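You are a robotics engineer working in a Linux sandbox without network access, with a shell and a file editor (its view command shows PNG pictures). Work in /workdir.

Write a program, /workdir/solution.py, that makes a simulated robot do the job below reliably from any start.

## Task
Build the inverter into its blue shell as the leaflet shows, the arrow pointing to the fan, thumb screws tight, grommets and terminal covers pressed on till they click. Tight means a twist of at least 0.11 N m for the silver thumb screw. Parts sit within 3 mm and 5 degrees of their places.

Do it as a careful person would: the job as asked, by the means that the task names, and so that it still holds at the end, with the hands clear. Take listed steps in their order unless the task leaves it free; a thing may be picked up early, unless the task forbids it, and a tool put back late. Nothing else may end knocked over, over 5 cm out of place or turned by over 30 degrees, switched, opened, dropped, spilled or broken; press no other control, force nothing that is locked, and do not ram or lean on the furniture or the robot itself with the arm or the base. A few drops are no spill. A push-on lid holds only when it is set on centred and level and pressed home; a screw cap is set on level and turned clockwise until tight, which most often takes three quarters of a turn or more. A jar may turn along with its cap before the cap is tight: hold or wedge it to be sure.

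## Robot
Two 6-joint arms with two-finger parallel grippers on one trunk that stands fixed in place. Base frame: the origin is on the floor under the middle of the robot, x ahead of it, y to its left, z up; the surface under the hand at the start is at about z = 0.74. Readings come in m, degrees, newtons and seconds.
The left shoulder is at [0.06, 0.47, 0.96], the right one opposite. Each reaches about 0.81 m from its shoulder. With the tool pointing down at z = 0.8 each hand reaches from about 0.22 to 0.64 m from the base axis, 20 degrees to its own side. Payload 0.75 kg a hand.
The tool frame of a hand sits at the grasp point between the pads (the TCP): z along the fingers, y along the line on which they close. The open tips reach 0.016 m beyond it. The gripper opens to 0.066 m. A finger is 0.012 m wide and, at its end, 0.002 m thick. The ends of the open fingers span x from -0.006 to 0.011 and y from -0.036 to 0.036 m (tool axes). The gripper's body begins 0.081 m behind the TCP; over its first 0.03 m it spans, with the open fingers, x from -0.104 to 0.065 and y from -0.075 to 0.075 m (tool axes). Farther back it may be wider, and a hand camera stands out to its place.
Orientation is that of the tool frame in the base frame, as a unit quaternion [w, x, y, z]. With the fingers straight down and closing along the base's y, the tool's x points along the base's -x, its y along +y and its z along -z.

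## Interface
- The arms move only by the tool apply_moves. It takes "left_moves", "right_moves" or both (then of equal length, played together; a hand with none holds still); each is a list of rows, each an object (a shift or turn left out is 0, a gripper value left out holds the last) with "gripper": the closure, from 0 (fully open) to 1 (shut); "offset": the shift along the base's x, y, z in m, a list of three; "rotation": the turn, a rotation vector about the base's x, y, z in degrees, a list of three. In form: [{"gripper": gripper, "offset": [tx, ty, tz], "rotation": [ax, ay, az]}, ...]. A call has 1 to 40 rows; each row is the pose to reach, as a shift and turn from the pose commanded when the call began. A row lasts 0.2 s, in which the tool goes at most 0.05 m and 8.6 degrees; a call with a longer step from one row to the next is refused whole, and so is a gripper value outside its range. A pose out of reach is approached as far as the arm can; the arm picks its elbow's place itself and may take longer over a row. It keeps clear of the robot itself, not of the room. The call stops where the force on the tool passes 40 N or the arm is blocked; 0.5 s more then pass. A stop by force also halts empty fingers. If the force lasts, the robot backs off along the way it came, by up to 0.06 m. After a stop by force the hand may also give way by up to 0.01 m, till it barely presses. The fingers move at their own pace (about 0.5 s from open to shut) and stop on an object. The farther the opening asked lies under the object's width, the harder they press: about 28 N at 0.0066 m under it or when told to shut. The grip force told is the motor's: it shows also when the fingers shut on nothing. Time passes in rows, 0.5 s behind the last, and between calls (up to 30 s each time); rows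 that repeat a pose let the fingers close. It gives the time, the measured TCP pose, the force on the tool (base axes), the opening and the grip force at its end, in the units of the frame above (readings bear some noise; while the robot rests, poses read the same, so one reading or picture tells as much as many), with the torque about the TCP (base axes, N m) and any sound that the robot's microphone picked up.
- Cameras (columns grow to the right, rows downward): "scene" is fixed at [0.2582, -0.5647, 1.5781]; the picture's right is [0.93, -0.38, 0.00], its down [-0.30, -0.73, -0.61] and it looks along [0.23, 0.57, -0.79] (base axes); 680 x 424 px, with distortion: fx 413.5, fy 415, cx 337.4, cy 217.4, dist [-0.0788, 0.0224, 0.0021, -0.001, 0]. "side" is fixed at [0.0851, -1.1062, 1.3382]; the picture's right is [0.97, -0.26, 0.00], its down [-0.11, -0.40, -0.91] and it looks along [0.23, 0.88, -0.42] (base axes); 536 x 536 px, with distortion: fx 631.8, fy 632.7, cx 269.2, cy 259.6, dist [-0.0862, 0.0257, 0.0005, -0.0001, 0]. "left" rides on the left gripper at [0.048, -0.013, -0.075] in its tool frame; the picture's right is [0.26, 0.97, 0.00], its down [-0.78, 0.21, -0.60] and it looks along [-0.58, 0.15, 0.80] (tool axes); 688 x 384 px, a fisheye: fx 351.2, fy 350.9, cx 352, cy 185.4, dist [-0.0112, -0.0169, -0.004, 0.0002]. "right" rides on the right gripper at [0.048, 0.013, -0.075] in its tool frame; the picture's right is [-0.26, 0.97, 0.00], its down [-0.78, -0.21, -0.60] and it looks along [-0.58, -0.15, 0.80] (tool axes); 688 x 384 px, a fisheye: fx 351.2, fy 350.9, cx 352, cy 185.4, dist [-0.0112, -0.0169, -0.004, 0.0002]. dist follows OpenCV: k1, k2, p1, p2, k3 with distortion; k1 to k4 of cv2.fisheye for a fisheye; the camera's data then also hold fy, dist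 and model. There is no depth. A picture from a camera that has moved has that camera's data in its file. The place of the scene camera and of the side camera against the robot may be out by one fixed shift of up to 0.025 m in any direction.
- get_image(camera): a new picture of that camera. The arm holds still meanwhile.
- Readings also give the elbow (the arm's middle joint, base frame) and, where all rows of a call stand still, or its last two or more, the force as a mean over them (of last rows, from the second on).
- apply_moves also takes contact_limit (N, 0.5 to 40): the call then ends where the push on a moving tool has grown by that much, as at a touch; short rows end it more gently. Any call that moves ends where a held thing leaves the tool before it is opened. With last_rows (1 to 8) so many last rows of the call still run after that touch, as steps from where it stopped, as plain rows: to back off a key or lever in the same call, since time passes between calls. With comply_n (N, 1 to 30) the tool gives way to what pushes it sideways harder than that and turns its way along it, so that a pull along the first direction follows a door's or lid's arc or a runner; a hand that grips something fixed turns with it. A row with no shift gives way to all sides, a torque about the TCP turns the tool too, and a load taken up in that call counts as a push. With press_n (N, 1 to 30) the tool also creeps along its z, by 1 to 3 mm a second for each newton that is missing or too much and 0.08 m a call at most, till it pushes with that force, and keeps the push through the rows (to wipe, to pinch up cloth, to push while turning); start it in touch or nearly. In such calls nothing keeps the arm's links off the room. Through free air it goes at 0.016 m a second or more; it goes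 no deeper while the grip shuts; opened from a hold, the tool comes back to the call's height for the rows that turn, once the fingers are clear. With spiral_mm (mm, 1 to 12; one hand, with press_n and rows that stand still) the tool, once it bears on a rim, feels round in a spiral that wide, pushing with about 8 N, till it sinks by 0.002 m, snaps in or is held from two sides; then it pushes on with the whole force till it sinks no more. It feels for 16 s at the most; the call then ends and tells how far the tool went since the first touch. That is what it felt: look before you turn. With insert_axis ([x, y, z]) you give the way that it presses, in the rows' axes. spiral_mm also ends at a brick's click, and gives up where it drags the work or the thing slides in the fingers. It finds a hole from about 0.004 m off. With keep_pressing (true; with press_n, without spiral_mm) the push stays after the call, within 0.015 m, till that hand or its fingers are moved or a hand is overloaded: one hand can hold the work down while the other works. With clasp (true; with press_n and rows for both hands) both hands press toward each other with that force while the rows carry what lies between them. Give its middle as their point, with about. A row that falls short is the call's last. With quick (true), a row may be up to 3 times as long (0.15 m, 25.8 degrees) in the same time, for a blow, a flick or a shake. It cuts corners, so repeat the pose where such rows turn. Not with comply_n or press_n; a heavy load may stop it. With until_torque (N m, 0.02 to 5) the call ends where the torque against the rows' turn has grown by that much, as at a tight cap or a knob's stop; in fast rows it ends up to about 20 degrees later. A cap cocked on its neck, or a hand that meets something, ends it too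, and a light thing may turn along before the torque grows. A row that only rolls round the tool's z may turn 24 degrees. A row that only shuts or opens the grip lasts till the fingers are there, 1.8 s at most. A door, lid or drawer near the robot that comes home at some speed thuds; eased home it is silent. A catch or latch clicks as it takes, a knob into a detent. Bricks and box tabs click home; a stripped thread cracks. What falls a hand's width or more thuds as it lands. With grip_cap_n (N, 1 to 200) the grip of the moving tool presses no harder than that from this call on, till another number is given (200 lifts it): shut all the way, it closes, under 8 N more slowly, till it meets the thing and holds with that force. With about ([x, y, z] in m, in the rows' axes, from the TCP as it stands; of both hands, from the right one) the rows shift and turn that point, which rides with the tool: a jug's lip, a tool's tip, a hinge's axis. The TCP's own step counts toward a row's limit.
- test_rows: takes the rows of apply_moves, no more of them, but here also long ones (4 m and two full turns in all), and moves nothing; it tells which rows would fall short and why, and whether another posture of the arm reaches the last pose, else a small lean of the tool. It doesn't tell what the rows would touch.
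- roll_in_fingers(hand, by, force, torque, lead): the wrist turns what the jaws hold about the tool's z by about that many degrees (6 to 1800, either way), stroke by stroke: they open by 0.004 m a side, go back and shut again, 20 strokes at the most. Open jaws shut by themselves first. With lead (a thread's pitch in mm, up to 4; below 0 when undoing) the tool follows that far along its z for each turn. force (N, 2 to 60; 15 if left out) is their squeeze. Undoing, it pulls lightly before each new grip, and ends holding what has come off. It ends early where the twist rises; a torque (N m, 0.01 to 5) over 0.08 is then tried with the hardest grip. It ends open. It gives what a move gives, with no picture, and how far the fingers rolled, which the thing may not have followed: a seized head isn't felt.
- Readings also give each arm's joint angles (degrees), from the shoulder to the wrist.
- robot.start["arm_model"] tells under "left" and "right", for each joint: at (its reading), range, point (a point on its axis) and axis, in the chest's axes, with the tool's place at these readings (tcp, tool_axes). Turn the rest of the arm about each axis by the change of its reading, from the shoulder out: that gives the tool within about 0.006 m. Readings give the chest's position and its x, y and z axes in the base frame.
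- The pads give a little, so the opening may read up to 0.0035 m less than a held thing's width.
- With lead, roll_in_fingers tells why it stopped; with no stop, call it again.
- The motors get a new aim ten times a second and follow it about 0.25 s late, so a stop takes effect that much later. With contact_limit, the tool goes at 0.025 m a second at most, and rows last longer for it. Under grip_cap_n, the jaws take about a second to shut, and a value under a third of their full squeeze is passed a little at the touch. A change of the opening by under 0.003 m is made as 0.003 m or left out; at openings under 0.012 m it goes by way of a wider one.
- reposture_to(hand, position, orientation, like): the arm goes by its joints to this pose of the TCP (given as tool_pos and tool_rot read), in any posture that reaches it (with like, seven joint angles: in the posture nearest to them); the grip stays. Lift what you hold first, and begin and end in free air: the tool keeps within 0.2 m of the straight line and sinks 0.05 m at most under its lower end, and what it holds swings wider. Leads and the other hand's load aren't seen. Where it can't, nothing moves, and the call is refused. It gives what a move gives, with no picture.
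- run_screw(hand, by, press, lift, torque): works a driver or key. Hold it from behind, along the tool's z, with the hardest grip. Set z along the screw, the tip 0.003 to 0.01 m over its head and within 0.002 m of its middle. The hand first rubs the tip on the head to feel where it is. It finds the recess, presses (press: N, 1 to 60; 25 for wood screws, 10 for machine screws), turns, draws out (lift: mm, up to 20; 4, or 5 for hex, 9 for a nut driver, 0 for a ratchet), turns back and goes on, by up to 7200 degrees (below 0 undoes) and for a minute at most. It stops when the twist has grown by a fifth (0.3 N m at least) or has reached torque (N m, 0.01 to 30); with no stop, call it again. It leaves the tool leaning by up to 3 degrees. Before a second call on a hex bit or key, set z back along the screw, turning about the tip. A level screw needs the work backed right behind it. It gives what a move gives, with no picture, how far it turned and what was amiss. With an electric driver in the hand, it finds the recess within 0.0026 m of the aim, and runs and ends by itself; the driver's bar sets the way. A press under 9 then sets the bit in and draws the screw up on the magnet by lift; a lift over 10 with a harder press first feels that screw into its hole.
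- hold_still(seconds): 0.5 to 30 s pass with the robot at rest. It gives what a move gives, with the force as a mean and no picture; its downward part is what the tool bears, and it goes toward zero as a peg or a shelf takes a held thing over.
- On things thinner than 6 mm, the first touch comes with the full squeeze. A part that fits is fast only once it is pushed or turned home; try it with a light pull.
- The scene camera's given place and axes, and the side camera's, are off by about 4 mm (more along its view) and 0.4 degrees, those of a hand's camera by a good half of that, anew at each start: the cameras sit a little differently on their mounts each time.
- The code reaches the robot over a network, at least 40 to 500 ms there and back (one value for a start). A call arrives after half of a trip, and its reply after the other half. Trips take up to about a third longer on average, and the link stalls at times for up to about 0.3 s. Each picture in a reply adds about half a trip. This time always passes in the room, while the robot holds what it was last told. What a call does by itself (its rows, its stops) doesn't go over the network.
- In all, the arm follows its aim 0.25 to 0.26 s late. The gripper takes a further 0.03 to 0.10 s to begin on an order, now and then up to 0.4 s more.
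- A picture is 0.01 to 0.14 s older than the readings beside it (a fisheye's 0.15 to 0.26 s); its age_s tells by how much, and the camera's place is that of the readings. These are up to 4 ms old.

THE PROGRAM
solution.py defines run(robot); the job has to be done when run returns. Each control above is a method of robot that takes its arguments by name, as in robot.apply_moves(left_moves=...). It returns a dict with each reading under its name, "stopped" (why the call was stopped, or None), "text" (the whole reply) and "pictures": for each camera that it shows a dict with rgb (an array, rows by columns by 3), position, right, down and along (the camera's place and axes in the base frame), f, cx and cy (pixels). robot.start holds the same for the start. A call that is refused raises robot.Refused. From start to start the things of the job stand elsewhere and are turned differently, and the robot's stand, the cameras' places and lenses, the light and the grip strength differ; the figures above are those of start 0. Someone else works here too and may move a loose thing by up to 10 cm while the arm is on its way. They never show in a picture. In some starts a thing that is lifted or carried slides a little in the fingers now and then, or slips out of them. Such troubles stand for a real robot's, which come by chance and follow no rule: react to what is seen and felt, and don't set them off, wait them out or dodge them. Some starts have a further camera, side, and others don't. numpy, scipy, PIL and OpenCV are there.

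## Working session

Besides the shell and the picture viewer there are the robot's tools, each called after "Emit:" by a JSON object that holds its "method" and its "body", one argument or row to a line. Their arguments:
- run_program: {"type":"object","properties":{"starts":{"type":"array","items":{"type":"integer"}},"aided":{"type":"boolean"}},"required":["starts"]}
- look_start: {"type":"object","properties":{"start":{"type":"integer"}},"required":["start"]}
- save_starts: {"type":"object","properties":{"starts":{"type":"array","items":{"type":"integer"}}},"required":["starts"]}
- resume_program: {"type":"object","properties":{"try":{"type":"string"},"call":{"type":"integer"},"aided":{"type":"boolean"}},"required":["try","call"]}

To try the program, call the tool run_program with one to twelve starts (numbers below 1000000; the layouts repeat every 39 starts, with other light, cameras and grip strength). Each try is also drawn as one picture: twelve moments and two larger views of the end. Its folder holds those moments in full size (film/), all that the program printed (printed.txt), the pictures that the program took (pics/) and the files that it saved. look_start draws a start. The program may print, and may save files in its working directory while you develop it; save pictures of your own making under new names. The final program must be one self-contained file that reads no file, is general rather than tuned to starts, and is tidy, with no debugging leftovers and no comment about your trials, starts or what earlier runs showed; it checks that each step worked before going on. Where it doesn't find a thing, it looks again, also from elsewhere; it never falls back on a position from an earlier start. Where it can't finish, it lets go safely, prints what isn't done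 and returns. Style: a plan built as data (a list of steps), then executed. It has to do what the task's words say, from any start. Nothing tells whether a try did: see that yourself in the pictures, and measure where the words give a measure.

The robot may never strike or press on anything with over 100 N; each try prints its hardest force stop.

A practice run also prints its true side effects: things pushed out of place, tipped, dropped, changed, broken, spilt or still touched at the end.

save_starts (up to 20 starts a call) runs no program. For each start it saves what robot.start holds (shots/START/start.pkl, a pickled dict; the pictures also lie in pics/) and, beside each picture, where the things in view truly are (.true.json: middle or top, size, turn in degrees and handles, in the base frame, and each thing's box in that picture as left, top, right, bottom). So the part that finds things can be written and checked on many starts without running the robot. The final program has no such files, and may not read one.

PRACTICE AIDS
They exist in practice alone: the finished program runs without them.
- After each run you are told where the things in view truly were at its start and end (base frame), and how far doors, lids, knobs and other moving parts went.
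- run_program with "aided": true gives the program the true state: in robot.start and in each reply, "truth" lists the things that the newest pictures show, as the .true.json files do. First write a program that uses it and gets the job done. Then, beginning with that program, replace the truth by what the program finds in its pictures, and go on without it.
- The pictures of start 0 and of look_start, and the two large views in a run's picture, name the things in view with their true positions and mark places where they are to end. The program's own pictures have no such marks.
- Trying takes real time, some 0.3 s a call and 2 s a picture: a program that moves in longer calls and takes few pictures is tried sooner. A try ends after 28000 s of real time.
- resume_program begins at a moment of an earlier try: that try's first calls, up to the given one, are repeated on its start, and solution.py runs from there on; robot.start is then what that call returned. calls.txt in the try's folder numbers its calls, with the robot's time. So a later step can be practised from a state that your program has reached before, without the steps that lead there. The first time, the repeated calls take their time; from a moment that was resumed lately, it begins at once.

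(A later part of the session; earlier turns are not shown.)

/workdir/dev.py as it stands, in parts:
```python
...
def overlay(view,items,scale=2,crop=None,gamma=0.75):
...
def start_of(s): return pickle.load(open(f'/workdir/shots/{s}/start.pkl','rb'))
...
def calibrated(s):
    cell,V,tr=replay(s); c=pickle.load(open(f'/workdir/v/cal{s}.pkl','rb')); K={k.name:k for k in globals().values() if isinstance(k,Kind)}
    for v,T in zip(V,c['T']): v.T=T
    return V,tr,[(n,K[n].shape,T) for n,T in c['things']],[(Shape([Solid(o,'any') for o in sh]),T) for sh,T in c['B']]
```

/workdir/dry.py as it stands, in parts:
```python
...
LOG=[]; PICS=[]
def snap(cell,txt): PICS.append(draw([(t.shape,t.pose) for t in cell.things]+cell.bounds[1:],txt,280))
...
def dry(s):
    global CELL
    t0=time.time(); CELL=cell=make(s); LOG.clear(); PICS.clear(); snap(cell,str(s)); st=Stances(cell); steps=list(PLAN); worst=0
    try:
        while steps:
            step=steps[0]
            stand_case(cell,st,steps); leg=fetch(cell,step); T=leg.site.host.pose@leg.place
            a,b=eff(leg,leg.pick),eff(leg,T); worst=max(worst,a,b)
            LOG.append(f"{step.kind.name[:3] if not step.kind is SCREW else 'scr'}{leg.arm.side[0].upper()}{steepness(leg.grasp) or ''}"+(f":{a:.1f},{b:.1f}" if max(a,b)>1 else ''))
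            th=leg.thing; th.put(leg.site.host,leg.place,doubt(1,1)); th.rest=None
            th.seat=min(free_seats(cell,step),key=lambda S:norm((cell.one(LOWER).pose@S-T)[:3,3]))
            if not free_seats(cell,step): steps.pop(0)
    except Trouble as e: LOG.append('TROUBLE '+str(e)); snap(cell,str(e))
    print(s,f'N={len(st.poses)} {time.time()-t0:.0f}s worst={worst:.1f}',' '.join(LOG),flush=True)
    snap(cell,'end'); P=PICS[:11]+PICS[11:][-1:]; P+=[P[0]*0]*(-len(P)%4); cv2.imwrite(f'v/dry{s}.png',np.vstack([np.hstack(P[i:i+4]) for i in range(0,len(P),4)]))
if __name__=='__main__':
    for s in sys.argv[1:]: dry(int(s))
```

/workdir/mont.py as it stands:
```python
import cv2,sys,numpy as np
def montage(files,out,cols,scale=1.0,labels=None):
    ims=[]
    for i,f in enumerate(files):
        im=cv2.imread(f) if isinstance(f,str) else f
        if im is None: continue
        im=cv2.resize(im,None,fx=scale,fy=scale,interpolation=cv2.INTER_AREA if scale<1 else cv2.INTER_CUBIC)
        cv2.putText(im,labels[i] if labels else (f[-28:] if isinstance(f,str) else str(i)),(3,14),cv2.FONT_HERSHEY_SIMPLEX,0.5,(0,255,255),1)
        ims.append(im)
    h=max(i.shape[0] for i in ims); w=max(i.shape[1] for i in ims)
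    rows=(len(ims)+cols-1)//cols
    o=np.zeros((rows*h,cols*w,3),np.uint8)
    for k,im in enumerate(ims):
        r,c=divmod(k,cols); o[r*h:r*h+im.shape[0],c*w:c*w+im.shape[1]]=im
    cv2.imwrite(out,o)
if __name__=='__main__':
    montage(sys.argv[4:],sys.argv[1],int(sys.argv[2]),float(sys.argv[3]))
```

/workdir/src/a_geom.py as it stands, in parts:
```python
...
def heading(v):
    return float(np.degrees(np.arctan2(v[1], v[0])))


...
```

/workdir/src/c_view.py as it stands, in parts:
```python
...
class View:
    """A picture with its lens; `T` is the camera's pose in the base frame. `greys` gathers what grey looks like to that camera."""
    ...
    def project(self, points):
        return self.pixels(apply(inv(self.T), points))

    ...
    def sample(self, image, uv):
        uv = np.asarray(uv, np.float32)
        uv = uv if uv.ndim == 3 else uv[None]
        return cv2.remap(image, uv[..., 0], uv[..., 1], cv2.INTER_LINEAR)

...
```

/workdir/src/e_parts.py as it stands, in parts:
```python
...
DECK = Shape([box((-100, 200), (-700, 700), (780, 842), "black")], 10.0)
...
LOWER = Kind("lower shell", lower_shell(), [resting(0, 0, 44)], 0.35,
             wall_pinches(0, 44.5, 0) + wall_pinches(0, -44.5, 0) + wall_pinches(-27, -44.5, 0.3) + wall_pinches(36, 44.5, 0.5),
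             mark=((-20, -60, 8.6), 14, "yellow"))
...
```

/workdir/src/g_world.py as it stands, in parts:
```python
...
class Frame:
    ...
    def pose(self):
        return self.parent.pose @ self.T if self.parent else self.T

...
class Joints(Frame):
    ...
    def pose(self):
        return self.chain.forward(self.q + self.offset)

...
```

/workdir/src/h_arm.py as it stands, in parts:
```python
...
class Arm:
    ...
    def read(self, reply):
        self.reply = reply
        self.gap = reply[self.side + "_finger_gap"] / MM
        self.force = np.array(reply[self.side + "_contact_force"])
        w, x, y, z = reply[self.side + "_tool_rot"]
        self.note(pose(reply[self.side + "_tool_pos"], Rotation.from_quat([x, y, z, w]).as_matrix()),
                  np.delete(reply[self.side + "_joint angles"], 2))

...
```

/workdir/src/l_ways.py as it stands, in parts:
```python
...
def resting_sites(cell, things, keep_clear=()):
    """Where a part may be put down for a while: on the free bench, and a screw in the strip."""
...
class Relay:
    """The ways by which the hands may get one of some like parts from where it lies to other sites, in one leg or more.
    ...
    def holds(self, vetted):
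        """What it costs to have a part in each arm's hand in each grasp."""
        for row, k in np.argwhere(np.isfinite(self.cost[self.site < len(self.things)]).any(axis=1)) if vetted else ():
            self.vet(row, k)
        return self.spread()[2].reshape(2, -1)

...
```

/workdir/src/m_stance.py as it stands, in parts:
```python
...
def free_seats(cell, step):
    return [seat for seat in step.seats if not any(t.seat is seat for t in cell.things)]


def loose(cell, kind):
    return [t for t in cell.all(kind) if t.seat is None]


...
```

```bash
cat /tmp/bash_jobs.1000/f11e92c47ff4/stdout; cd /workdir; grep -v "^ o" runs/024_start27/log.txt | cut -c1-200 | head -24
```

```text
0 33s worst=1.0 groL groL [sheL/90] groL [groR] groL linL cirL theL fanR [covR] <dragL 0.45,-0.04/105> outR20 uppR SR SR SL [scrR] SL redR35:0.4,1.0 blaR45
1 40s worst=1.2 groL groL [sheL/120] groR groL linL cirL [padL] theL fanR outR30:1.2,0.3 uppR15 [scrR] SL [scrR] SL [scrL] SR TROUBLE there is no way to bring the thumb screw
2 47s worst=1.1 groL [sheL/105] groR [sheL/165] groL [sheL/-135] groL linL [sheL/90] cirL theL [scrL] [scrR>strip] [covR] <dragL 0.44,-0.04/105> fanR10 outR20 uppR scrL SR SR [scrL] SL redR45 blaR55:1.1,0.4
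3 37s worst=0.4 groL groR [sheL/90] groL [groR] groL linL cirL theL fanR [covR] <dragL 0.44,-0.04/105> outR20 uppR SR [scrR] SR [scrR] SL TROUBLE there is no way to bring the thumb screw
4 30s worst=0.5 groL groL [sheL/90] [groR] groL [groL] groL linL [sheL/0] cirL theL fanR30 [scrR] [scrR>strip] [covR] <dragL 0.47,0.04/-105> outR10 uppR30 scrL [scrR] SL TROUBLE there is no way to bring the thumb screw
5 35s worst=0.4 groL groL [sheL/30] groR groL linL cirL [padL] theL fanR [scrR] [covR] <dragL 0.44,-0.04/105> outR20 uppR SR [scrR] SR [scrR] SL TROUBLE there is no way to bring the thumb screw
6 39s worst=0.3 groL groL [groL] groL [groL] [sheL/-15] groR linL cirL theL fanR20 [scrR] <dragL 0.42,0.06/-90> outR uppR30 [scrR] SL [scrL] SL [scrL] [scrL>strip] SR TROUBLE there is no way to bring the thumb screw
7 11s worst=0.0 groR [groL] groL TROUBLE there is no way to bring the grommet
8 36s worst=0.4 groL groR [sheL/90] groL [groL] groL linL cirL theL fanR [covR] <dragL 0.44,-0.04/105> outR20 uppR [scrR] SR [scrR] SR [scrL] SL TROUBLE there is no way to bring the thumb screw
9 29s worst=0.7 groR groL [groR] groR [sheR/105] [groR] groR linL15 cirL30 theL15 fanR20 outR30 uppR15 SR SR [scrR] SL TROUBLE there is no way to bring the thumb screw
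10 27s worst=0.7 groL [groR] [sheL/180] groR [sheL/120] [sheL/90] groR [scrR>strip] [sheR/30] groR [sheR/90] linL15 [sheL/60] [sheL/0] cirL15 [padL] theL15 fanR30 <dragL 0.51,-0.04/-90> outR10 uppR15 scrR SR [scrR] SL <dragL 0.57,0.04/0> [scrL] SL redR45 blaR45
11 30s worst=0.2 groL groL [sheL/90] groL [groR] groL linL cirL theL fanR [covR] <dragL 0.41,-0.06/90> outR20 uppR [scrR] SR [scrR] SR TROUBLE there is no way to bring the thumb screw
12 29s worst=0.4 groR groR [groL] groL [sheR/90] [groR] groR linL15 cirL30 [padL] theL15 fanR outR30 uppR [scrL] SR TROUBLE there is no way to bring the thumb screw
13 30s worst=1.2 groL [sheL/45] groL [sheL/150] groL [sheL/0] groL linL cirL theL fanR30 [scrR] <dragL 0.46,0.08/-90> outR10 uppR30:0.3,1.2 SR SL [scrR] SL <dragL 0.52,0.16/30> [scrL] SL redR45 blaR45
14 32s worst=0.7 groR groL [scrL>strip] [sheR/90] groR groL linL15 cirL30 [padL] theL15 fanR10 outR30 uppR scrR SR [scrR>strip] SL TROUBLE there is no way to bring the thumb screw
15 40s worst=0.7 groL groR [scrR] [sheR/105] groL [groL] groL linL15 cirL30 [padL] theL15 fanR20 outR30 uppR15 SR [scrR] SL [scrR] SL [scrR] SR redR45 blaR45
16 14s worst=0.4 groL [groR] groR [groL] groL TROUBLE there is no way to bring the grommet
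17 9s worst=0.2 groL [sheL/165] [groR] groL [scrR] [sheL/90] [groR] groR TROUBLE there is no way to bring the grommet
18 29s worst=0.7 groR groL [sheR/180] groR groR [sheR/105] linL15 cirL30 theL15 fanR20 outR30 uppR15 SR SR [scrR] SL TROUBLE there is no way to bring the thumb screw
19 25s worst=0.1 groL groL [groL] groL [groL] groL linL cirL15 [padL] theL fanR10 <dragL 0.43,0.10/-135> outR10 TROUBLE there is no way to bring the upper shell
20 37s worst=0.4 groR groR [groL] groL [sheR/90] [groR] groR linL15 [boaL] cirL30 theL15 fanR outR30 uppR [scrL] SR [scrL] SR [scrL] [scrR>strip] SL TROUBLE there is no way to bring the thumb screw
21 28s worst=0.4 groL groL [groL] groL [groL] groL linL [sheL/-30] cirL theL fanR20 <dragL 0.40,0.08/-105> outR10 uppR30 [scrR] SR TROUBLE there is no way to bring the thumb screw
22 30s worst=0.4 groL groL [sheL/90] groL groR linL cirL theL15 fanR [scrR] <dragL 0.44,-0.04/105> outR20 uppR SR [scrR] SR [scrR] SL TROUBLE there is no way to bring the thumb screw
23 30s worst=0.7 groL groR [sheR/-120] groL [groR] groR [sheR/105] linL15 [boaL] cirL30 [padL] theL15 fanR20 outR40 uppR15 SR [scrR] SL [scrR] SL TROUBLE there is no way to bring the thumb screw
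24 36s worst=1.2 groL groL [groL] groL [sheL/120] [groL] groL linL cirL theL fanR outR30:1.2,0.5 uppR30 SL [scrR] SL [scrL] SR <dragL 0.39,0.14/105> [scrL] SL redR45 blaR45
25 10s worst=0.0 groL groL [groL] groL [sheL/0] TROUBLE there is no way to bring the grommet
26 23s worst=0.3 groL groL groL [sheL/0] groR linL cirL theL fanR10 <dragL 0.43,0.08/-90> outR uppR30 SR TROUBLE there is no way to bring the thumb screw
27 32s worst=0.6 [groR] groR [groR] groR [groR] groR [sheR/-30] [groR] groR linL15 cirL30 theL15 fanR outR uppR SR [scrL] SR [scrL] SR TROUBLE there is no way to bring the thumb screw
28 27s worst=1.2 groL groL [groR] [sheL/105] groR [groL] groR linL cirL15 theL15 fanR10 outR30:1.2,0.3 uppR TROUBLE there is no way to bring the thumb screw
29 26s worst=1.1 groL groL [sheL/0] groL groL linL cirL [padL] theL fanR30 <dragL 0.52,0.08/-75> outR20:0.2,1.1 [sheR] uppL30 SL SL [scrL] <dragL 0.53,0.18/75> [scrR] SL [scrL] SL redR45 blaR45
30 23s worst=1.0 groR groR [groR] groR [sheR/165] [groL] groL linL15 [sheR/-45] cirR30:0.4,1.0 theL30 fanR outR uppR SR [scrL] SR TROUBLE there is no way to bring the thumb screw
31 26s worst=0.3 groR groL [sheL/90] groL [groR] groR linL cirL theL fanR <dragL 0.43,-0.04/105> outR20 uppR SR [scrL] SR TROUBLE there is no way to bring the thumb screw
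32 25s worst=0.7 groR [covR] [sheR/90] groR [groL] groL [groR] groR linL15 cirL30 theL15 fanR10 outR30 uppR SR [scrR] SR TROUBLE there is no way to bring the thumb screw
33 45s worst=1.2 groL groL groL [scrR] [groR] [scrR] [covR] [sheL/120] groR linL cirL [padL] theL fanR outR30:1.2,0.3 uppR15 SL SL [scrR] SR [scrL] SR redR35 blaR45
34 27s worst=2.4 groL groR [scrL] [sheL/0] groL [groR] groL linL cirL theL fanR30 <dragL 0.47,0.00/-90> outR uppR15 SR SR [scrR] SL [scrL] [scrR>strip] SL <dragL 0.52,0.04/0> redR45 blaR45:2.4,0.6
35 28s worst=0.1 groR groL [sheL/75] groL [groR] groR linL cirL15 [padL] theL fanR [scrL] [covR] <dragL 0.43,-0.04/105> outR20 uppR SR [scrR] SR TROUBLE there is no way to bring the thumb screw
36 29s worst=0.7 groL groL groL [sheL/0] [groL] groL linL cirL [padL] theL fanR40 [scrL>strip] <dragL 0.45,0.08/-90> outR10 uppR30 scrL SL [scrR] SR TROUBLE there is no way to bring the thumb screw
37 25s worst=0.8 groL groL [sheL/-90] groL groL linL [sheL/0] cirL [padL] theL fanR30 <dragL 0.47,0.12/-90> outR20 [sheR] uppL30 SL SL [scrR] SL TROUBLE there is no way to bring the thumb screw
38 28s worst=0.6 groR [sheL/-120] groR [sheL/90] groR [groL] groR linL cirL15 theL fanR <dragR 0.46,-0.04/105> outR20 uppR15 SR SR TROUBLE there is no way to bring the thumb screw
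== calib
== turn left [ 49.  51.  54.  -1.  76. 140.]
  settle n=7 left=0.72 [ 0.19  0.36 -0.21  0.51  0.2   1.18]
    ([0.425, 0.047, 0.806], 27.0, 0)
   0 0.15/0.02 0.24/0.05 0.49/0.03 0.34/0.04 0.15/0.03 0.11/0.02 0.62/0.01 13.4 [ 0.59 -0.54 -2.98] [ 0.23 -0.65  3.53] ([0.426, 0.046, 0.806], 103.0, 0) ([0.392, -0.056, 0.791], -88.0, 0)
   1 0.17/0.00 0.35/0.03 0.28/0.03 0.21/0.05 0.13/0.01 0.23/0.03 0.41/0.03 13.2 [ 0.47  0.24 -3.81] [ 0.21 -0.69  3.54] ([0.426, 0.046, 0.805], -172.0, 0) ([0.392, -0.056, 0.791], -88.0, 0)
   2 0.34/0.04 0.18/0.02 0.46/0.04 0.50/0.05 0.61/0.07 0.50/0.04 0.56/0.04 13.4 [ 0.44 -0.42 -2.72] [ 0.21 -0.73  3.56] ([0.427, 0.046, 0.805], -88.0, 0) ([0.392, -0.056, 0.791], -89.0, 0)
   3 0.48/0.05 0.32/0.05 0.33/0.07 0.63/0.06 0.35/0.01 0.43/0.02 0.66/0.03 13.4 [ 1.05 -0.85 -1.02] [ 0.2  -0.74  3.59] ([0.428, 0.046, 0.804], -8.0, 0) ([0.392, -0.056, 0.791], -89.0, 0)
   4 0.33/0.04 0.48/0.05 0.51/0.02 0.39/0.00 0.16/0.01 0.36/0.03 0.41/0.02 13.2 [ 0.97  0.06 -0.79] [ 0.19 -0.76  3.62] ([0.428, 0.045, 0.804], 72.0, 0) ([0.393, -0.057, 0.791], -89.0, 0)
   5 0.45/0.04 0.23/0.01 0.58/0.06 0.69/0.06 0.36/0.02 0.72/0.04 0.65/0.03 13.2 [ 1.57 -0.84  0.24] [ 0.19 -0.79  3.65] ([0.428, 0.045, 0.803], 157.0, 0) ([0.393, -0.057, 0.791], -89.0, 0)
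   !! 602.8 stopped in row 3 (left hand): the held thing left the tool; the commanded pose is now the measured one
   6 0.27/0.05 0.50/-0.03 0.62/0.08 0.69/0.06 0.55/0.04 0.85/0.18 -0.29/-0.02 0.0 [2.13 2.13 0.65] [ 0.19 -0.78  3.65] ([0.416, 0.045, 0.803], -64.0, 0) ([0.387, -0.059, 0.791], -86.0, 0)
   7 0.53/0.02 0.07/-0.01 -0.41/0.00 -0.40/0.03 -0.86/0.02 -0.43/0.01 -0.10/0.01 0.0 [1.91 2.46 4.35] [ 0.19 -0.78  3.65] ([0.441, 0.02, 0.803], -75.0, 0) ([0.394, -0.077, 0.791], -96.0, 0)
   8 0.50/0.02 -0.06/0.01 -0.36/-0.02 -0.53/0.02 -0.47/0.01 -0.44/0.03 0.05/0.03 0.0 [2.52 3.37 6.66] [ 0.19 -0.78  3.64] ([0.442, 0.02, 0.803], -75.0, 0) ([0.394, -0.077, 0.791], -96.0, 0)
   9 0.18/0.00 0.05/0.01 -0.30/-0.01 -0.34/0.02 -0.50/0.02 -0.62/0.01 -0.26/0.00 0.0 [1.9  2.89 5.43] [ 0.19 -0.78  3.64] ([0.442, 0.02, 0.803], -75.0, 0) ([0.394, -0.077, 0.791], -96.0, 0)
   10 0.05/0.01 -0.01/0.02 -0.26/-0.01 -0.49/-0.01 -0.49/0.02 -0.57/0.01 -0.13/0.04 0.0 [2.54 3.67 5.77] [ 0.18 -0.78  3.64] ([0.442, 0.02, 0.803], -75.0, 0) ([0.394, -0.077, 0.791], -96.0, 0)
  end ([0.442, 0.02, 0.803], -75.0, 0)
```

```bash
cd /workdir && python - <<'E'
s=open('dry.py').read()
s=s.replace("except Trouble as e: LOG.append('TROUBLE '+str(e)); snap(cell,str(e))","""except Trouble as e:
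        LOG.append('TROUBLE '+str(e)); snap(cell,str(e)); cv2.imwrite(f'v/fail{s}.png',PICS[-1])
        parts=loose(cell,step.kind); case=cell.one(LOWER); r=Relay(cell,parts,[Site(case.pose@q,np.inf,case,step.entry,None) for q in free_seats(cell,step)],step.steepest)
        c0=np.minimum.reduceat(r.cost.min(axis=2),r.first); [r.vet(a,b) for a,b in np.argwhere(np.isfinite(r.cost).any(axis=1))]; c1=np.minimum.reduceat(r.cost.min(axis=2),r.first)
        LOG.append('\\n   '+' | '.join(f'{x.T[0,3]:.3f},{x.T[1,3]:.3f} ax{heading(x.T[:3,2]):.0f} {a.round(1)}{b.round(1)}' for x,a,b in zip(r.sites,c0,c1))+f' held {Relay(cell,parts,resting_sites(cell,parts)).holds(True).min(axis=1)}')""")
open('dry.py','w').write(s)
E
(python dry.py 1 3 4 7 16 17 19 26 > v/a.txt 2>&1 &  python dry.py 25 28 9 12 21 38 30 > v/b.txt 2>&1; wait); cat v/a.txt v/b.txt | sed -E 's/^([0-9]+) N=.*TROUBLE there is no way to bring/\1/' | cut -c1-420
python - <<'E'
import cv2,numpy as np
P=[cv2.imread(f'/workdir/v/fail{s}.png') for s in (1,3,4,7,16,17,19,26,25,28,9,12,21,38,30)]
for p,s in zip(P,(1,3,4,7,16,17,19,26,25,28,9,12,21,38,30)): cv2.putText(p,str(s),(5,190),0,.6,(0,0,0),1)
P.append(P[0]*0); cv2.imwrite('/workdir/v/fails.png',np.vstack([np.hstack(P[i:i+4]) for i in range(0,16,4)]))
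E
```

```text
1 the thumb screw 
   0.271,0.260 ax-132 [ 0. inf][inf inf] | 0.473,-0.049 ax0 [inf 0.7][inf 0.7] held [inf inf]
3 the thumb screw 
   0.594,0.192 ax5 [inf inf][inf inf] | 0.450,0.067 ax0 [ 0. inf][ 0. inf] held [inf inf]
4 the thumb screw 
   0.611,-0.033 ax-13 [inf inf][inf inf] | 0.636,0.268 ax11 [inf inf][inf inf] | 0.480,-0.067 ax0 [inf 0.2][inf 0.2] | 0.408,-0.048 ax0 [inf  0.][inf  0.] held [inf inf]
7 the grommet 
   0.238,-0.039 ax0 [0. 0.][inf inf] | 0.203,0.047 ax0 [0. 0.][inf inf] | 0.525,-0.115 ax0 [inf 0.1][inf 1.1] | 0.508,0.024 ax0 [0.1 0.3][inf inf] held [inf inf]
16 the grommet 
   0.198,-0.155 ax0 [0.3 0. ][inf inf] | 0.349,-0.100 ax0 [0.3 0. ][inf 0.9] held [inf inf]
17 the grommet 
   0.434,-0.043 ax-60 [inf 0.1][inf inf] | 0.601,-0.070 ax0 [inf 0.3][inf inf] held [inf inf]
19 the upper shell 
   0.240,-0.248 ax0 [inf  0.][inf inf] | 0.430,0.100 ax0 [0.  0.4][0.  0.4] held [inf inf]
26 the thumb screw 
   0.270,-0.112 ax-150 [inf  0.][inf inf] | 0.601,0.193 ax-123 [inf inf][inf inf] | 0.622,0.034 ax-96 [inf inf][inf inf] | 0.468,-0.021 ax0 [inf inf][inf inf] | 0.468,0.181 ax0 [ 0. inf][ 0. inf] | 0.393,0.181 ax0 [ 0. inf][ 0. inf] held [inf inf]
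25 the grommet 
   0.652,0.082 ax0 [0.6 inf][inf inf] | 0.570,0.181 ax0 [0.1 inf][ 1. inf] held [inf inf]
28 the thumb screw 
   0.543,0.165 ax130 [ 0. inf][ 0. inf] | 0.222,-0.015 ax-88 [0. 0.][inf inf] | 0.584,0.112 ax17 [inf inf][inf inf] | 0.283,-0.129 ax-78 [inf  0.][inf 0.5] | 0.318,0.088 ax0 [ 0. inf][ 0. inf] | 0.390,0.107 ax0 [ 0. inf][ 0. inf] | 0.370,-0.107 ax0 [inf  0.][inf  0.] | 0.442,-0.088 ax0 [inf  0.][inf  0.] held [0.   0.52]
9 the thumb screw 
   0.236,-0.099 ax-22 [0.5 0. ][inf inf] | 0.440,0.107 ax0 [ 0. inf][ 0. inf] held [inf inf]
12 the thumb screw 
   0.279,0.129 ax104 [ 0. inf][inf inf] | 0.370,-0.188 ax-19 [inf  0.][inf inf] | 0.527,0.075 ax-19 [inf inf][inf inf] | 0.363,0.061 ax0 [ 0. inf][ 0. inf] | 0.438,0.061 ax0 [ 0. inf][ 0. inf] | 0.438,-0.141 ax0 [inf  0.][inf  0.] held [inf inf]
21 the thumb screw 
   0.225,0.392 ax101 [0.9 inf][inf inf] | 0.589,0.186 ax-4 [inf inf][inf inf] | 0.589,0.070 ax-125 [inf inf][inf inf] | 0.338,-0.008 ax0 [0. 0.][0. 0.] | 0.462,0.168 ax0 [ 0. inf][ 0. inf] | 0.390,0.187 ax0 [ 0. inf][ 0. inf] held [inf inf]
38 the thumb screw 
   0.618,0.152 ax81 [inf inf][inf inf] | 0.607,-0.121 ax107 [inf inf][inf inf] | 0.398,0.048 ax0 [ 0. inf][ 0. inf] | 0.470,0.067 ax0 [ 0. inf][0.1 inf] held [inf inf]
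30 the thumb screw 
   0.568,0.037 ax-33 [inf inf][inf inf] | 0.281,-0.040 ax-60 [0. 0.][inf inf] | 0.558,-0.165 ax0 [inf 0.3][inf 0.3] | 0.415,-0.022 ax0 [inf  0.][inf  0.] held [inf inf]
```

View /workdir/v/fails.png

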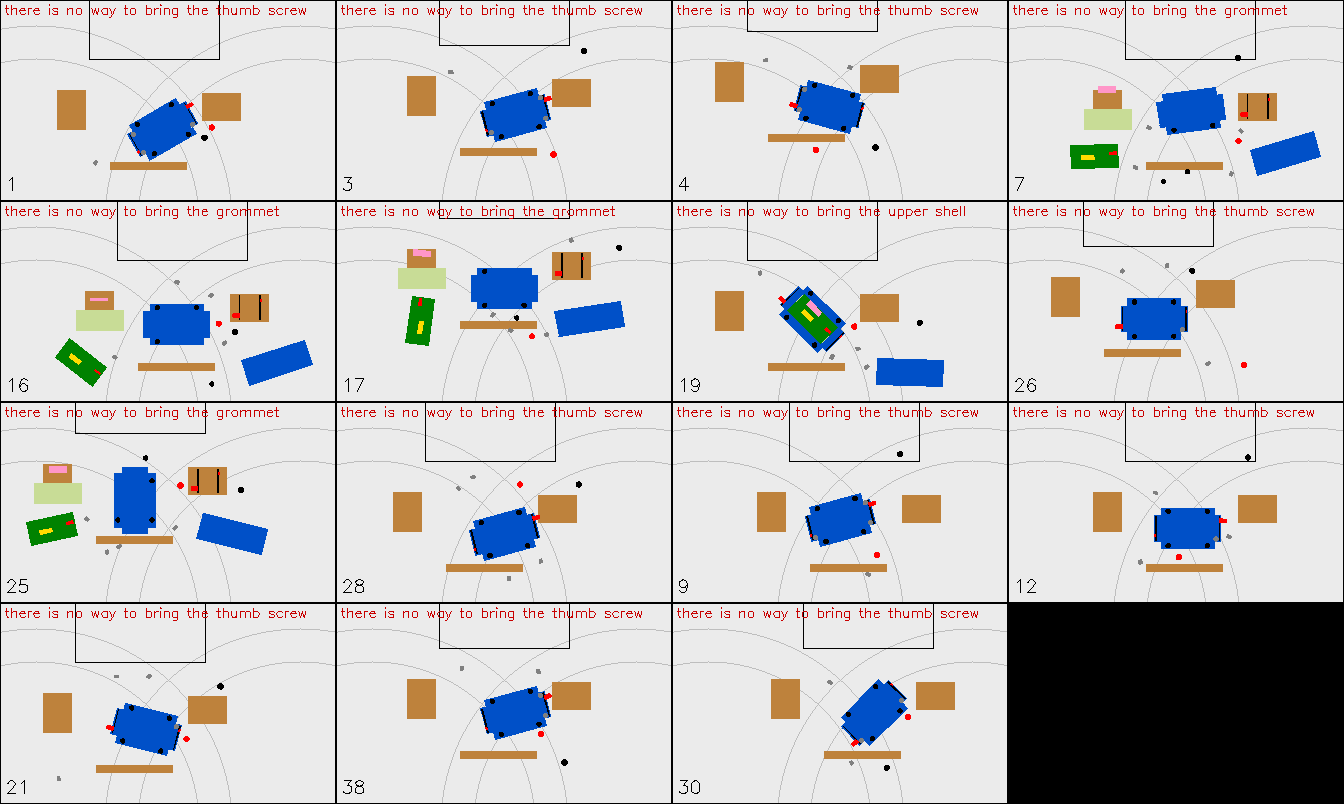

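```bash
cd /workdir && for r in 017 018 019 020 021 022; do echo "#### $r"; grep -v "^ o\|settle" runs/${r}_start27/log.txt | sed -E 's/ bias=.*//; s/ tip=\[[^]]*\]//; s/ grip=[0-9.]+//' | cut -c1-150 | head -16; done; for s in 7 16 19 9 12 1; do ls shots/$s/pics | grep side.png; done
```

```text
#### 017
== calib
[None, None, np.float64(2.66), np.float64(3.1)]
== screw 0 left 2.66 [  34.   54.   70.   35.   72. -124.] [38. 59. 56. 49. 93. 56.]
  picked t=293.7 F=[-4.9  3.2 -1.9] gap=13.4
  inhand [-0.21 -0.1  -0.82 -0.14 -0.67 -0.07] ([0.399, 0.097, 0.776], -48.0, 90)
  hover [-1.09  2.19 37.27  0.06 -0.23  0.27]
  glided [-0.55  0.85 13.85  0.33  0.05  0.04]
  seen [-0.49  0.86 13.77  0.22 -0.06  0.03]
  seen [ 0.32 -0.68 13.34  0.04 -0.21  0.05] sd [0.48 0.28 0.82 1.19 0.91 1.48]
([0.352, 0.038, 0.816], 33.0, 0) ([0.39, -0.063, 0.791], -89.0, 0) ([0.389, -0.062, 0.769], 91.0, 0) upper on lower [  -0.27   -1.02   30.25    0.35  
  advanced [-0.18  1.31  7.72  0.68 -0.11  0.11] t=310.1 F=[ 9.9 -8.7 -1.9] gap=13.4
  seen [-0.19  1.3   7.7   0.66 -0.14  0.14] ([0.35, 0.039, 0.811], 33.0, 0)
  F=3 [ 1.11  1.89  9.11  0.68 -0.52 -0.36] t=312.1 F=[-5.1  3.4  1.5] gap=13.4
  F=6 [ 2.21  2.46  6.76  0.73 -1.08 -0.44] t=313.5 F=[ 5.4 -3.6  2.5] gap=13.4
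    ([0.352, 0.041, 0.81], 32.0, 1)
   wig 1 0 [ 2.25  2.29  6.73  0.7  -1.08 -0.4 ] F=[-1.6 -0.2  2.1]
#### 018
== calib
[None, None, np.float64(3.57), np.float64(5.27)]
== screw 0 left 3.57 [33. 55. 69. 34. 73. 56.] [  40.   48.   92.   52.   76. -142.] [119.    0.   18.5]
  picked t=291.0 F=[ 7.4 -6.2 -3. ] gap=13.4
  inhand [-0.23  0.   -1.16  0.    0.14  0.  ] ([0.403, 0.095, 0.776], 141.0, 90)
  hover [ 1.69 -1.04 44.38  0.39 -0.07  0.2 ]
  glided [-1.53  0.68 18.31  0.03  0.5   0.09]
  seen [-1.42  0.36 18.22  0.11  0.68  0.18]
  seen [-0.27  1.74 15.68  0.25  1.39 -0.02] sd [0.72 0.27 0.27 0.54 0.56 1.49]
([0.261, 0.087, 0.768], 29.0, 1) None
  advanced [-0.1  -0.83 10.1  -0.7   1.58  0.13] t=314.8 F=[-0.7  1.1 -0.8] gap=13.4
  seen [-0.25 -0.8  10.19 -0.67  1.62  0.11] ([0.26, 0.089, 0.762], 29.0, 2)
  down [-0.11  0.22  4.15 -0.29 -0.04  0.27] t=318.0 F=[-1.3  0.7 -1.9] gap=13.4
  seen [-0.05  0.1   4.21 -0.26 -0.04  0.24] ([0.26, 0.089, 0.756], 30.0, 0)
  result [0. 0. 0. 0. 0. 0.] ([0.26, 0.089, 0.754], 29.0, 10)
== top left [  62.   33.  100.   -1.   48. -119.] [  50.   53.   49.   -1.   79. -101.]
#### 019
start [427.2  41.1 828.8] q6 139.3 F [2.6, -2.8, 2.0] Mz -0.01 gap 0.0134 ([0.425, 0.038, 0.81], -59.0, 1) []
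press [427.3  41.2 825.1] q6 139.3 F [-2.1, 1.4, 7.6] Mz -0.05 gap 0.0134 ([0.425, 0.039, 0.807], -59.0, 0) []
turn [427.4  41.2 824.9] q6 99.3 F [2.4, -0.5, 15.6] Mz 0.04 gap 0.0134 ([0.425, 0.039, 0.807], -99.0, 0) []
turn [427.3  41.2 824.9] q6 59.1 F [0.9, -1.3, 7.1] Mz 0.02 gap 0.0134 ([0.425, 0.039, 0.807], -139.0, 0) []
turn [427.5  41.  824.8] q6 18.8 F [-10.6, 14.2, 6.9] Mz 0.0 gap 0.0134 ([0.425, 0.039, 0.806], -179.0, 0) []
turn [427.6  40.9 824.6] q6 -21.0 F [-0.1, 0.8, 12.2] Mz 0.02 gap 0.0134 ([0.426, 0.039, 0.806], 142.0, 0) []
turn [427.6  40.8 824.9] q6 -61.3 F [-12.0, 13.8, 7.3] Mz -0.03 gap 0.0137 ([0.426, 0.039, 0.806], 102.0, 0) []
turn [427.5  41.  824.7] q6 -101.4 F [-4.2, 4.2, 7.0] Mz 0.03 gap 0.0134 ([0.426, 0.039, 0.806], 61.0, 0) []
turn [427.6  41.  824.5] q6 -141.3 F [-3.8, 4.5, 10.1] Mz 0.06 gap 0.0134 ([0.426, 0.039, 0.806], 22.0, 0) []
spiral [429.   46.5 821.1] q6 -143.8 F [1.6, -8.3, 16.1] Mz -0.03 gap 0.0137 ([0.426, 0.044, 0.806], 22.0, 0) ['the left tool went since the first tou
back [428.4  47.8 820.8] q6 -57.4 F [-13.9, 6.9, 4.4] Mz -0.03 gap 0.0137 ([0.426, 0.044, 0.806], 107.0, 0) []
back [427.   47.1 820.7] q6 30.5 F [-9.8, 4.5, 7.8] Mz -0.08 gap 0.0137 ([0.426, 0.044, 0.807], -163.0, 0) []
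back [427.8  45.8 820.1] q6 118.5 F [-11.4, 5.8, 5.4] Mz -0.02 gap 0.0137 ([0.426, 0.044, 0.807], -77.0, 0) []
turn [427.7  46.9 818.8] q6 31.3 F [5.9, -14.1, 11.1] Mz 0.02 gap 0.0134 ([0.426, 0.044, 0.807], -162.0, 0) []
turn [428.4  47.7 819.2] q6 -56.9 F [-10.3, 4.4, 2.3] Mz 0.14 gap 0.0134 ([0.426, 0.044, 0.806], 110.0, 0) []
turn [429.1  47.1 819.3] q6 -145.3 F [-11.2, 3.9, 3.2] Mz 0.07 gap 0.0134 ([0.426, 0.045, 0.806], 26.0, 0) []
#### 020
== calib
red [array([ 0.6 , -0.36,  0.75])]
== cover right 1.78 [ 28.  62.  56. -50.  57.  98.] [ 21.  27. 126.  84.  42.  38.] [ 0.71  0.   -0.71]
  picked t=296.7 F=[-4.7 -2.1 -0.7] gap=18.1
  inhand [ 0.56  0.11  4.14  0.15  1.97 -0.1 ] (([0.657, -0.311, 0.778], 75.0, 0), ([0.39, -0.179, 0.771], 1.0, 88))
  hover [ 7.52 -8.21 44.06  0.29 -1.39 -1.53]
  glided [ 2.87  0.35 24.94  0.21 -0.45 -0.31]
  seen [ 3.4   0.42 24.11  0.02  1.73 -0.28]
  seen [ 0.49  2.65 19.92  0.11  0.33  1.22] sd [0.39 0.51 0.31 0.58 0.58 1.5 ]
(([0.367, -0.211, 0.785], 3.0, 87), ([0.39, -0.179, 0.771], 1.0, 88))
  advanced [ 0.28 -0.39 16.41  0.03  0.02  0.64] t=319.0 F=[ 0.7 -1.2 -0.3] gap=18.1
  seen [ 0.35 -0.54 16.45  0.   -0.05  0.59] (([0.364, -0.207, 0.785], 3.0, 87), ([0.39, -0.179, 0.771], 1.0, 88))
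  h=0.009 [-0.37  0.12  9.67 -0.06  0.03  0.23] t=322.1 F=[ 0.4  0.7 -1.5] gap=18.1
  seen [-0.23  0.15  9.69 -0.06 -0.    0.19] (([0.364, -0.2, 0.785], 1.0, 90), ([0.39, -0.179, 0.771], 1.0, 88))
  h=0.004 [ 0.49 -0.77  4.2  -0.03 -0.04 -0.15] t=325.0 F=[-2.6 -0.7 -3.1] gap=18.1
  seen [ 0.4  -0.75  4.29  0.02 -0.04 -0.15] (([0.363, -0.195, 0.785], 1.0, 90), ([0.39, -0.18, 0.771], 1.0, 90))
#### 021
start [ 367.8 -197.5  797.4] F [1.5, -0.6, -2.7] ([0.36, -0.186, 0.787], 2.0, 88) ([0.387, -0.173, 0.772], 1.0, 88) ([0.383, -0.058, 0.792], -89.0, 0)
pull [ 367.7 -197.6  797.4] F [2.7, 3.3, -4.5] ([0.36, -0.186, 0.787], 2.0, 88) ([0.387, -0.173, 0.772], 1.0, 88) ([0.383, -0.058, 0.792], -89.0, 0) [
pull [ 367.8 -198.6  797.9] F [4.4, 7.3, -4.2] ([0.36, -0.187, 0.788], 2.0, 88) ([0.386, -0.173, 0.773], 1.0, 88) ([0.383, -0.057, 0.792], -89.0, 0) [
pull [ 367.3 -201.5  797.8] F [7.2, 10.7, -5.2] ([0.359, -0.19, 0.787], 1.0, 90) ([0.386, -0.176, 0.773], 1.0, 90) ([0.383, -0.057, 0.792], -89.0, 0) 
pull [ 366.3 -203.1  798.1] F [6.7, 13.7, -6.9] ([0.358, -0.191, 0.788], 1.0, 90) ([0.385, -0.177, 0.773], 1.0, 90) ([0.382, -0.059, 0.792], -89.0, 1)
pull [ 365.5 -205.   798.6] F [7.2, 16.4, -6.4] ([0.357, -0.193, 0.788], 1.0, 90) ([0.384, -0.179, 0.774], 1.0, 90) ([0.38, -0.061, 0.793], -89.0, 1) 
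pull [ 364.9 -206.8  799.4] F [7.2, 17.6, -5.8] ([0.357, -0.195, 0.789], 2.0, 90) ([0.383, -0.181, 0.774], 2.0, 90) ([0.379, -0.062, 0.793], -88.0, 1)
pull [ 364.2 -209.   799.9] F [5.9, 20.0, -6.4] ([0.356, -0.197, 0.79], 2.0, 90) ([0.383, -0.183, 0.775], 2.0, 90) ([0.378, -0.064, 0.794], -88.0, 1) 
pull [ 368.2 -225.4  797.6] F [6.5, 3.4, -4.3] ([0.36, -0.213, 0.787], 1.0, 89) ([0.384, -0.182, 0.772], 2.0, 88) ([0.379, -0.063, 0.793], -88.0, 0) [
#### 022
start 341.3 [ 372.3 -208.2  795.1] F [-2.2, -5.2, -1.2] [-0.6, 4.3, 9.0] []
hold 344.0 [ 372.3 -208.1  795.3] F [-1.7, -5.5, -1.6] [-1.0, 4.1, 8.4] []
pull 345.3 [ 372.1 -209.   795.9] F [4.5, 3.4, -4.3] [0.1, 3.3, 8.5] []
pull 346.6 [ 372.3 -213.9  795.5] F [4.6, 3.5, -5.9] [0.1, 3.2, 7.4] []
pull 347.9 [ 372.2 -220.3  794.3] F [6.2, 3.2, -5.9] [0.0, 3.2, 7.4] []
back 349.2 [ 370.8 -217.3  794.5] F [2.9, -1.5, -3.2] [0.1, 3.3, 8.5] []
back 350.6 [ 370.1 -213.2  794.6] F [-1.3, -3.1, -2.1] [0.0, 3.6, 9.5] []
back 351.9 [ 370.6 -208.2  795.6] F [-5.0, -7.3, -0.6] [0.5, 3.9, 7.7] []
push 354.2 [ 371.5 -207.7  795.4] F [-6.7, -13.2, 1.7] [-5.8, 13.6, 5.8] []
push 356.5 [ 371.4 -206.5  795. ] F [-10.5, -18.5, 3.9] [-10.0, 21.2, 10.4] ['heard: snap']
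push 358.8 [ 371.7 -206.4  795. ] F [-13.2, -25.0, 8.0] [-13.2, 25.2, 11.7] []
push 361.1 [ 372.1 -204.5  794.7] F [-14.2, -27.8, 8.9] [-14.4, 29.1, 13.0] []
push 363.4 [ 372.5 -201.8  794.1] F [-15.3, -32.1, 11.0] [-15.0, 32.8, 14.2] []
push 364.5 [ 372.7 -202.1  794.2] F [-0.5, -1.7, 2.7] [3.0, -4.0, 5.8] ['stops so far: 1, the hardest at 40 N', 'stopped in row 2 (left hand): the for
push 366.8 [ 372.6 -201.9  794.3] F [-4.6, -8.7, 4.2] [-12.3, 19.7, -0.3] ['stops so far: 1, the hardest at 40 N']
push 369.1 [ 372.9 -201.5  794.2] F [-9.1, -17.3, 8.2] [-14.9, 26.2, 2.9] ['stops so far: 1, the hardest at 40 N']
000_side.png
000_side.png
000_side.png
000_side.png
000_side.png
000_side.png
```

```bash
cd /workdir && cat > t7.py <<'E'
from dev import *
ims=[]
for s,cam in ((7,'side'),(7,'scene')):
    st=start_of(s); v=View(st['pictures'][cam]); im=overlay(v,[(DECK,np.eye(4))],2,gamma=.45)
    ims.append(im)
h=min(i.shape[0] for i in ims); cv2.imwrite('v/deck.png',np.hstack([ims[0][200:200+h,:800],ims[1][:h,:900]]))
E
python t7.py
```

```text
(no output)
```

View /workdir/v/deck.png

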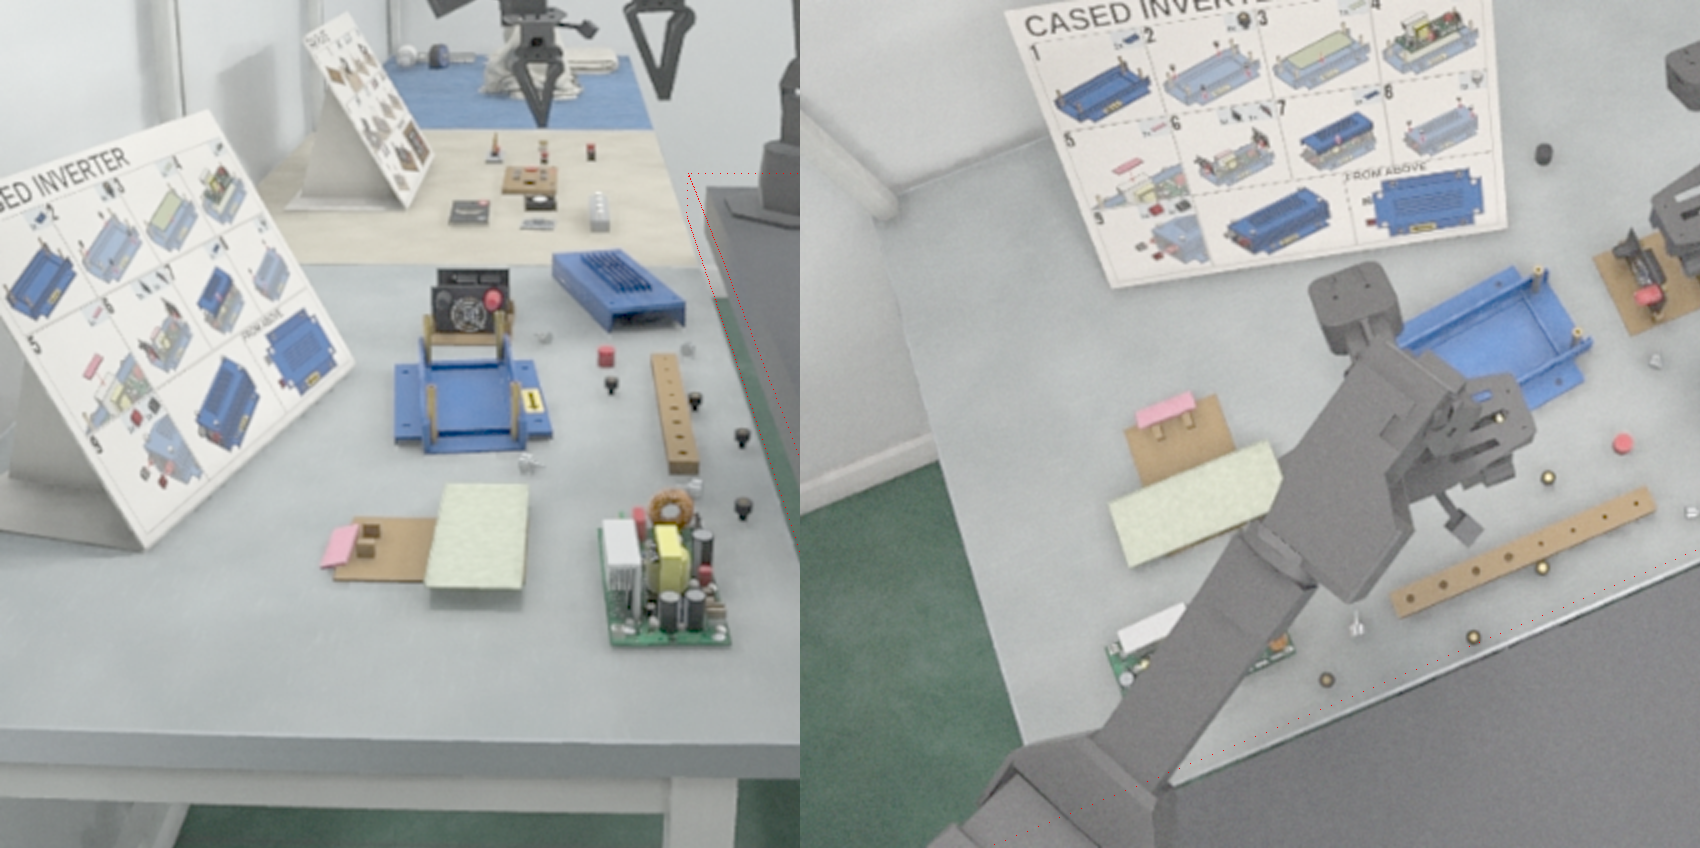

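```bash
cd /workdir && cat > t7.py <<'E'
from dev import *
rows=[]
def edge(v,y0,y1,tag):
    # scan along x on level z=.83 for the bright->dark step
    xs=np.arange(.10,.26,.0005); out=[]
    for y in np.linspace(y0,y1,15):
        uv=v.project(np.c_[xs,xs*0+y,xs*0+.83]); ok=((uv>3)&(uv<v.size-4)).all(1)
        if ok.mean()<.7: continue
        g=v.sample(v.rgb.astype(np.float32).mean(2),uv)[0]; d=np.convolve(g,[1,1,1,0,-1,-1,-1],'same'); d[:5]=d[-5:]=0; d[~np.convolve(ok,np.ones(9),'same').astype(int).__eq__(9)]=0
        k=np.flatnonzero(d>max(40,.5*d.max()))
        if len(k): k=k[0]+d[k[0]:k[0]+10].argmax(); out.append(xs[k])
    if len(out)>5: print(tag,v.T[:3,3].round(2),np.percentile(out,[25,50,75]).round(4)*1e3); rows.append((v.T[0,3],v.T[2,3],np.median(out)))
for s in (7,16,19):
    V,tr,things,B=calibrated(s)
    for k in (0,1,2,9,10,11): edge(V[k],V[k].T[1,3]-.08,V[k].T[1,3]+.08,f'{s} hand{k}')
for s in (7,16,19,9,12,1,27,20):
    st=start_of(s); edge(View(st['pictures']['scene']),-.15,.15,f'{s} scene')
E
python t7.py
```

```text
Traceback (most recent call last):
  File "/workdir/t7.py", line 14, in <module>
    V,tr,things,B=calibrated(s)
                  ~~~~~~~~~~^^^
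  File "/workdir/dev.py", line 90, in calibrated
    cell,V,tr=replay(s); c=pickle.load(open(f'/workdir/v/cal{s}.pkl','rb')); K={k.name:k for k in globals().values() if isinstance(k,Kind)}
              ~~~~~~^^^
  File "/workdir/dev.py", line 83, in replay
    cell=Cell(R); calibrate(cell); shots=[]
                  ^^^^^^^^^
NameError: name 'calibrate' is not defined. Did you mean: 'calibrated'?
```

```bash
cd /workdir && sed -i "s/cell=Cell(R); calibrate(cell); shots=\[\]/cell=Cell(R); [a.sight_fingers(d['start']['pictures'][a.side]) for a in cell.arms]; shots=[]/" dev.py && sed -i "s/K={k.name:k for k in globals().values() if isinstance(k,Kind)}/K={k.name:k for k in list(globals().values()) if isinstance(k,Kind)}/" dev.py && python t7.py
```

```text
7 scene [0.15 0.07 1.79] [188.8 189.  189.5]
16 scene [0.33 0.71 1.46] [206.  206.  206.8]
19 scene [ 0.66 -0.45  1.59] [189.  233.  235.8]
9 scene [ 0.74 -0.48  1.58] [231.4 231.5 237.1]
12 scene [-0.23  0.45  1.35] [183.8 185.5 185.5]
1 scene [-0.26 -0.51  1.41] [205.8 206.5 207.5]
27 scene [0.65 0.51 1.55] [229.5 229.5 229.8]
20 scene [ 0.01 -0.85  1.21] [185.5 188.5 200. ]
```

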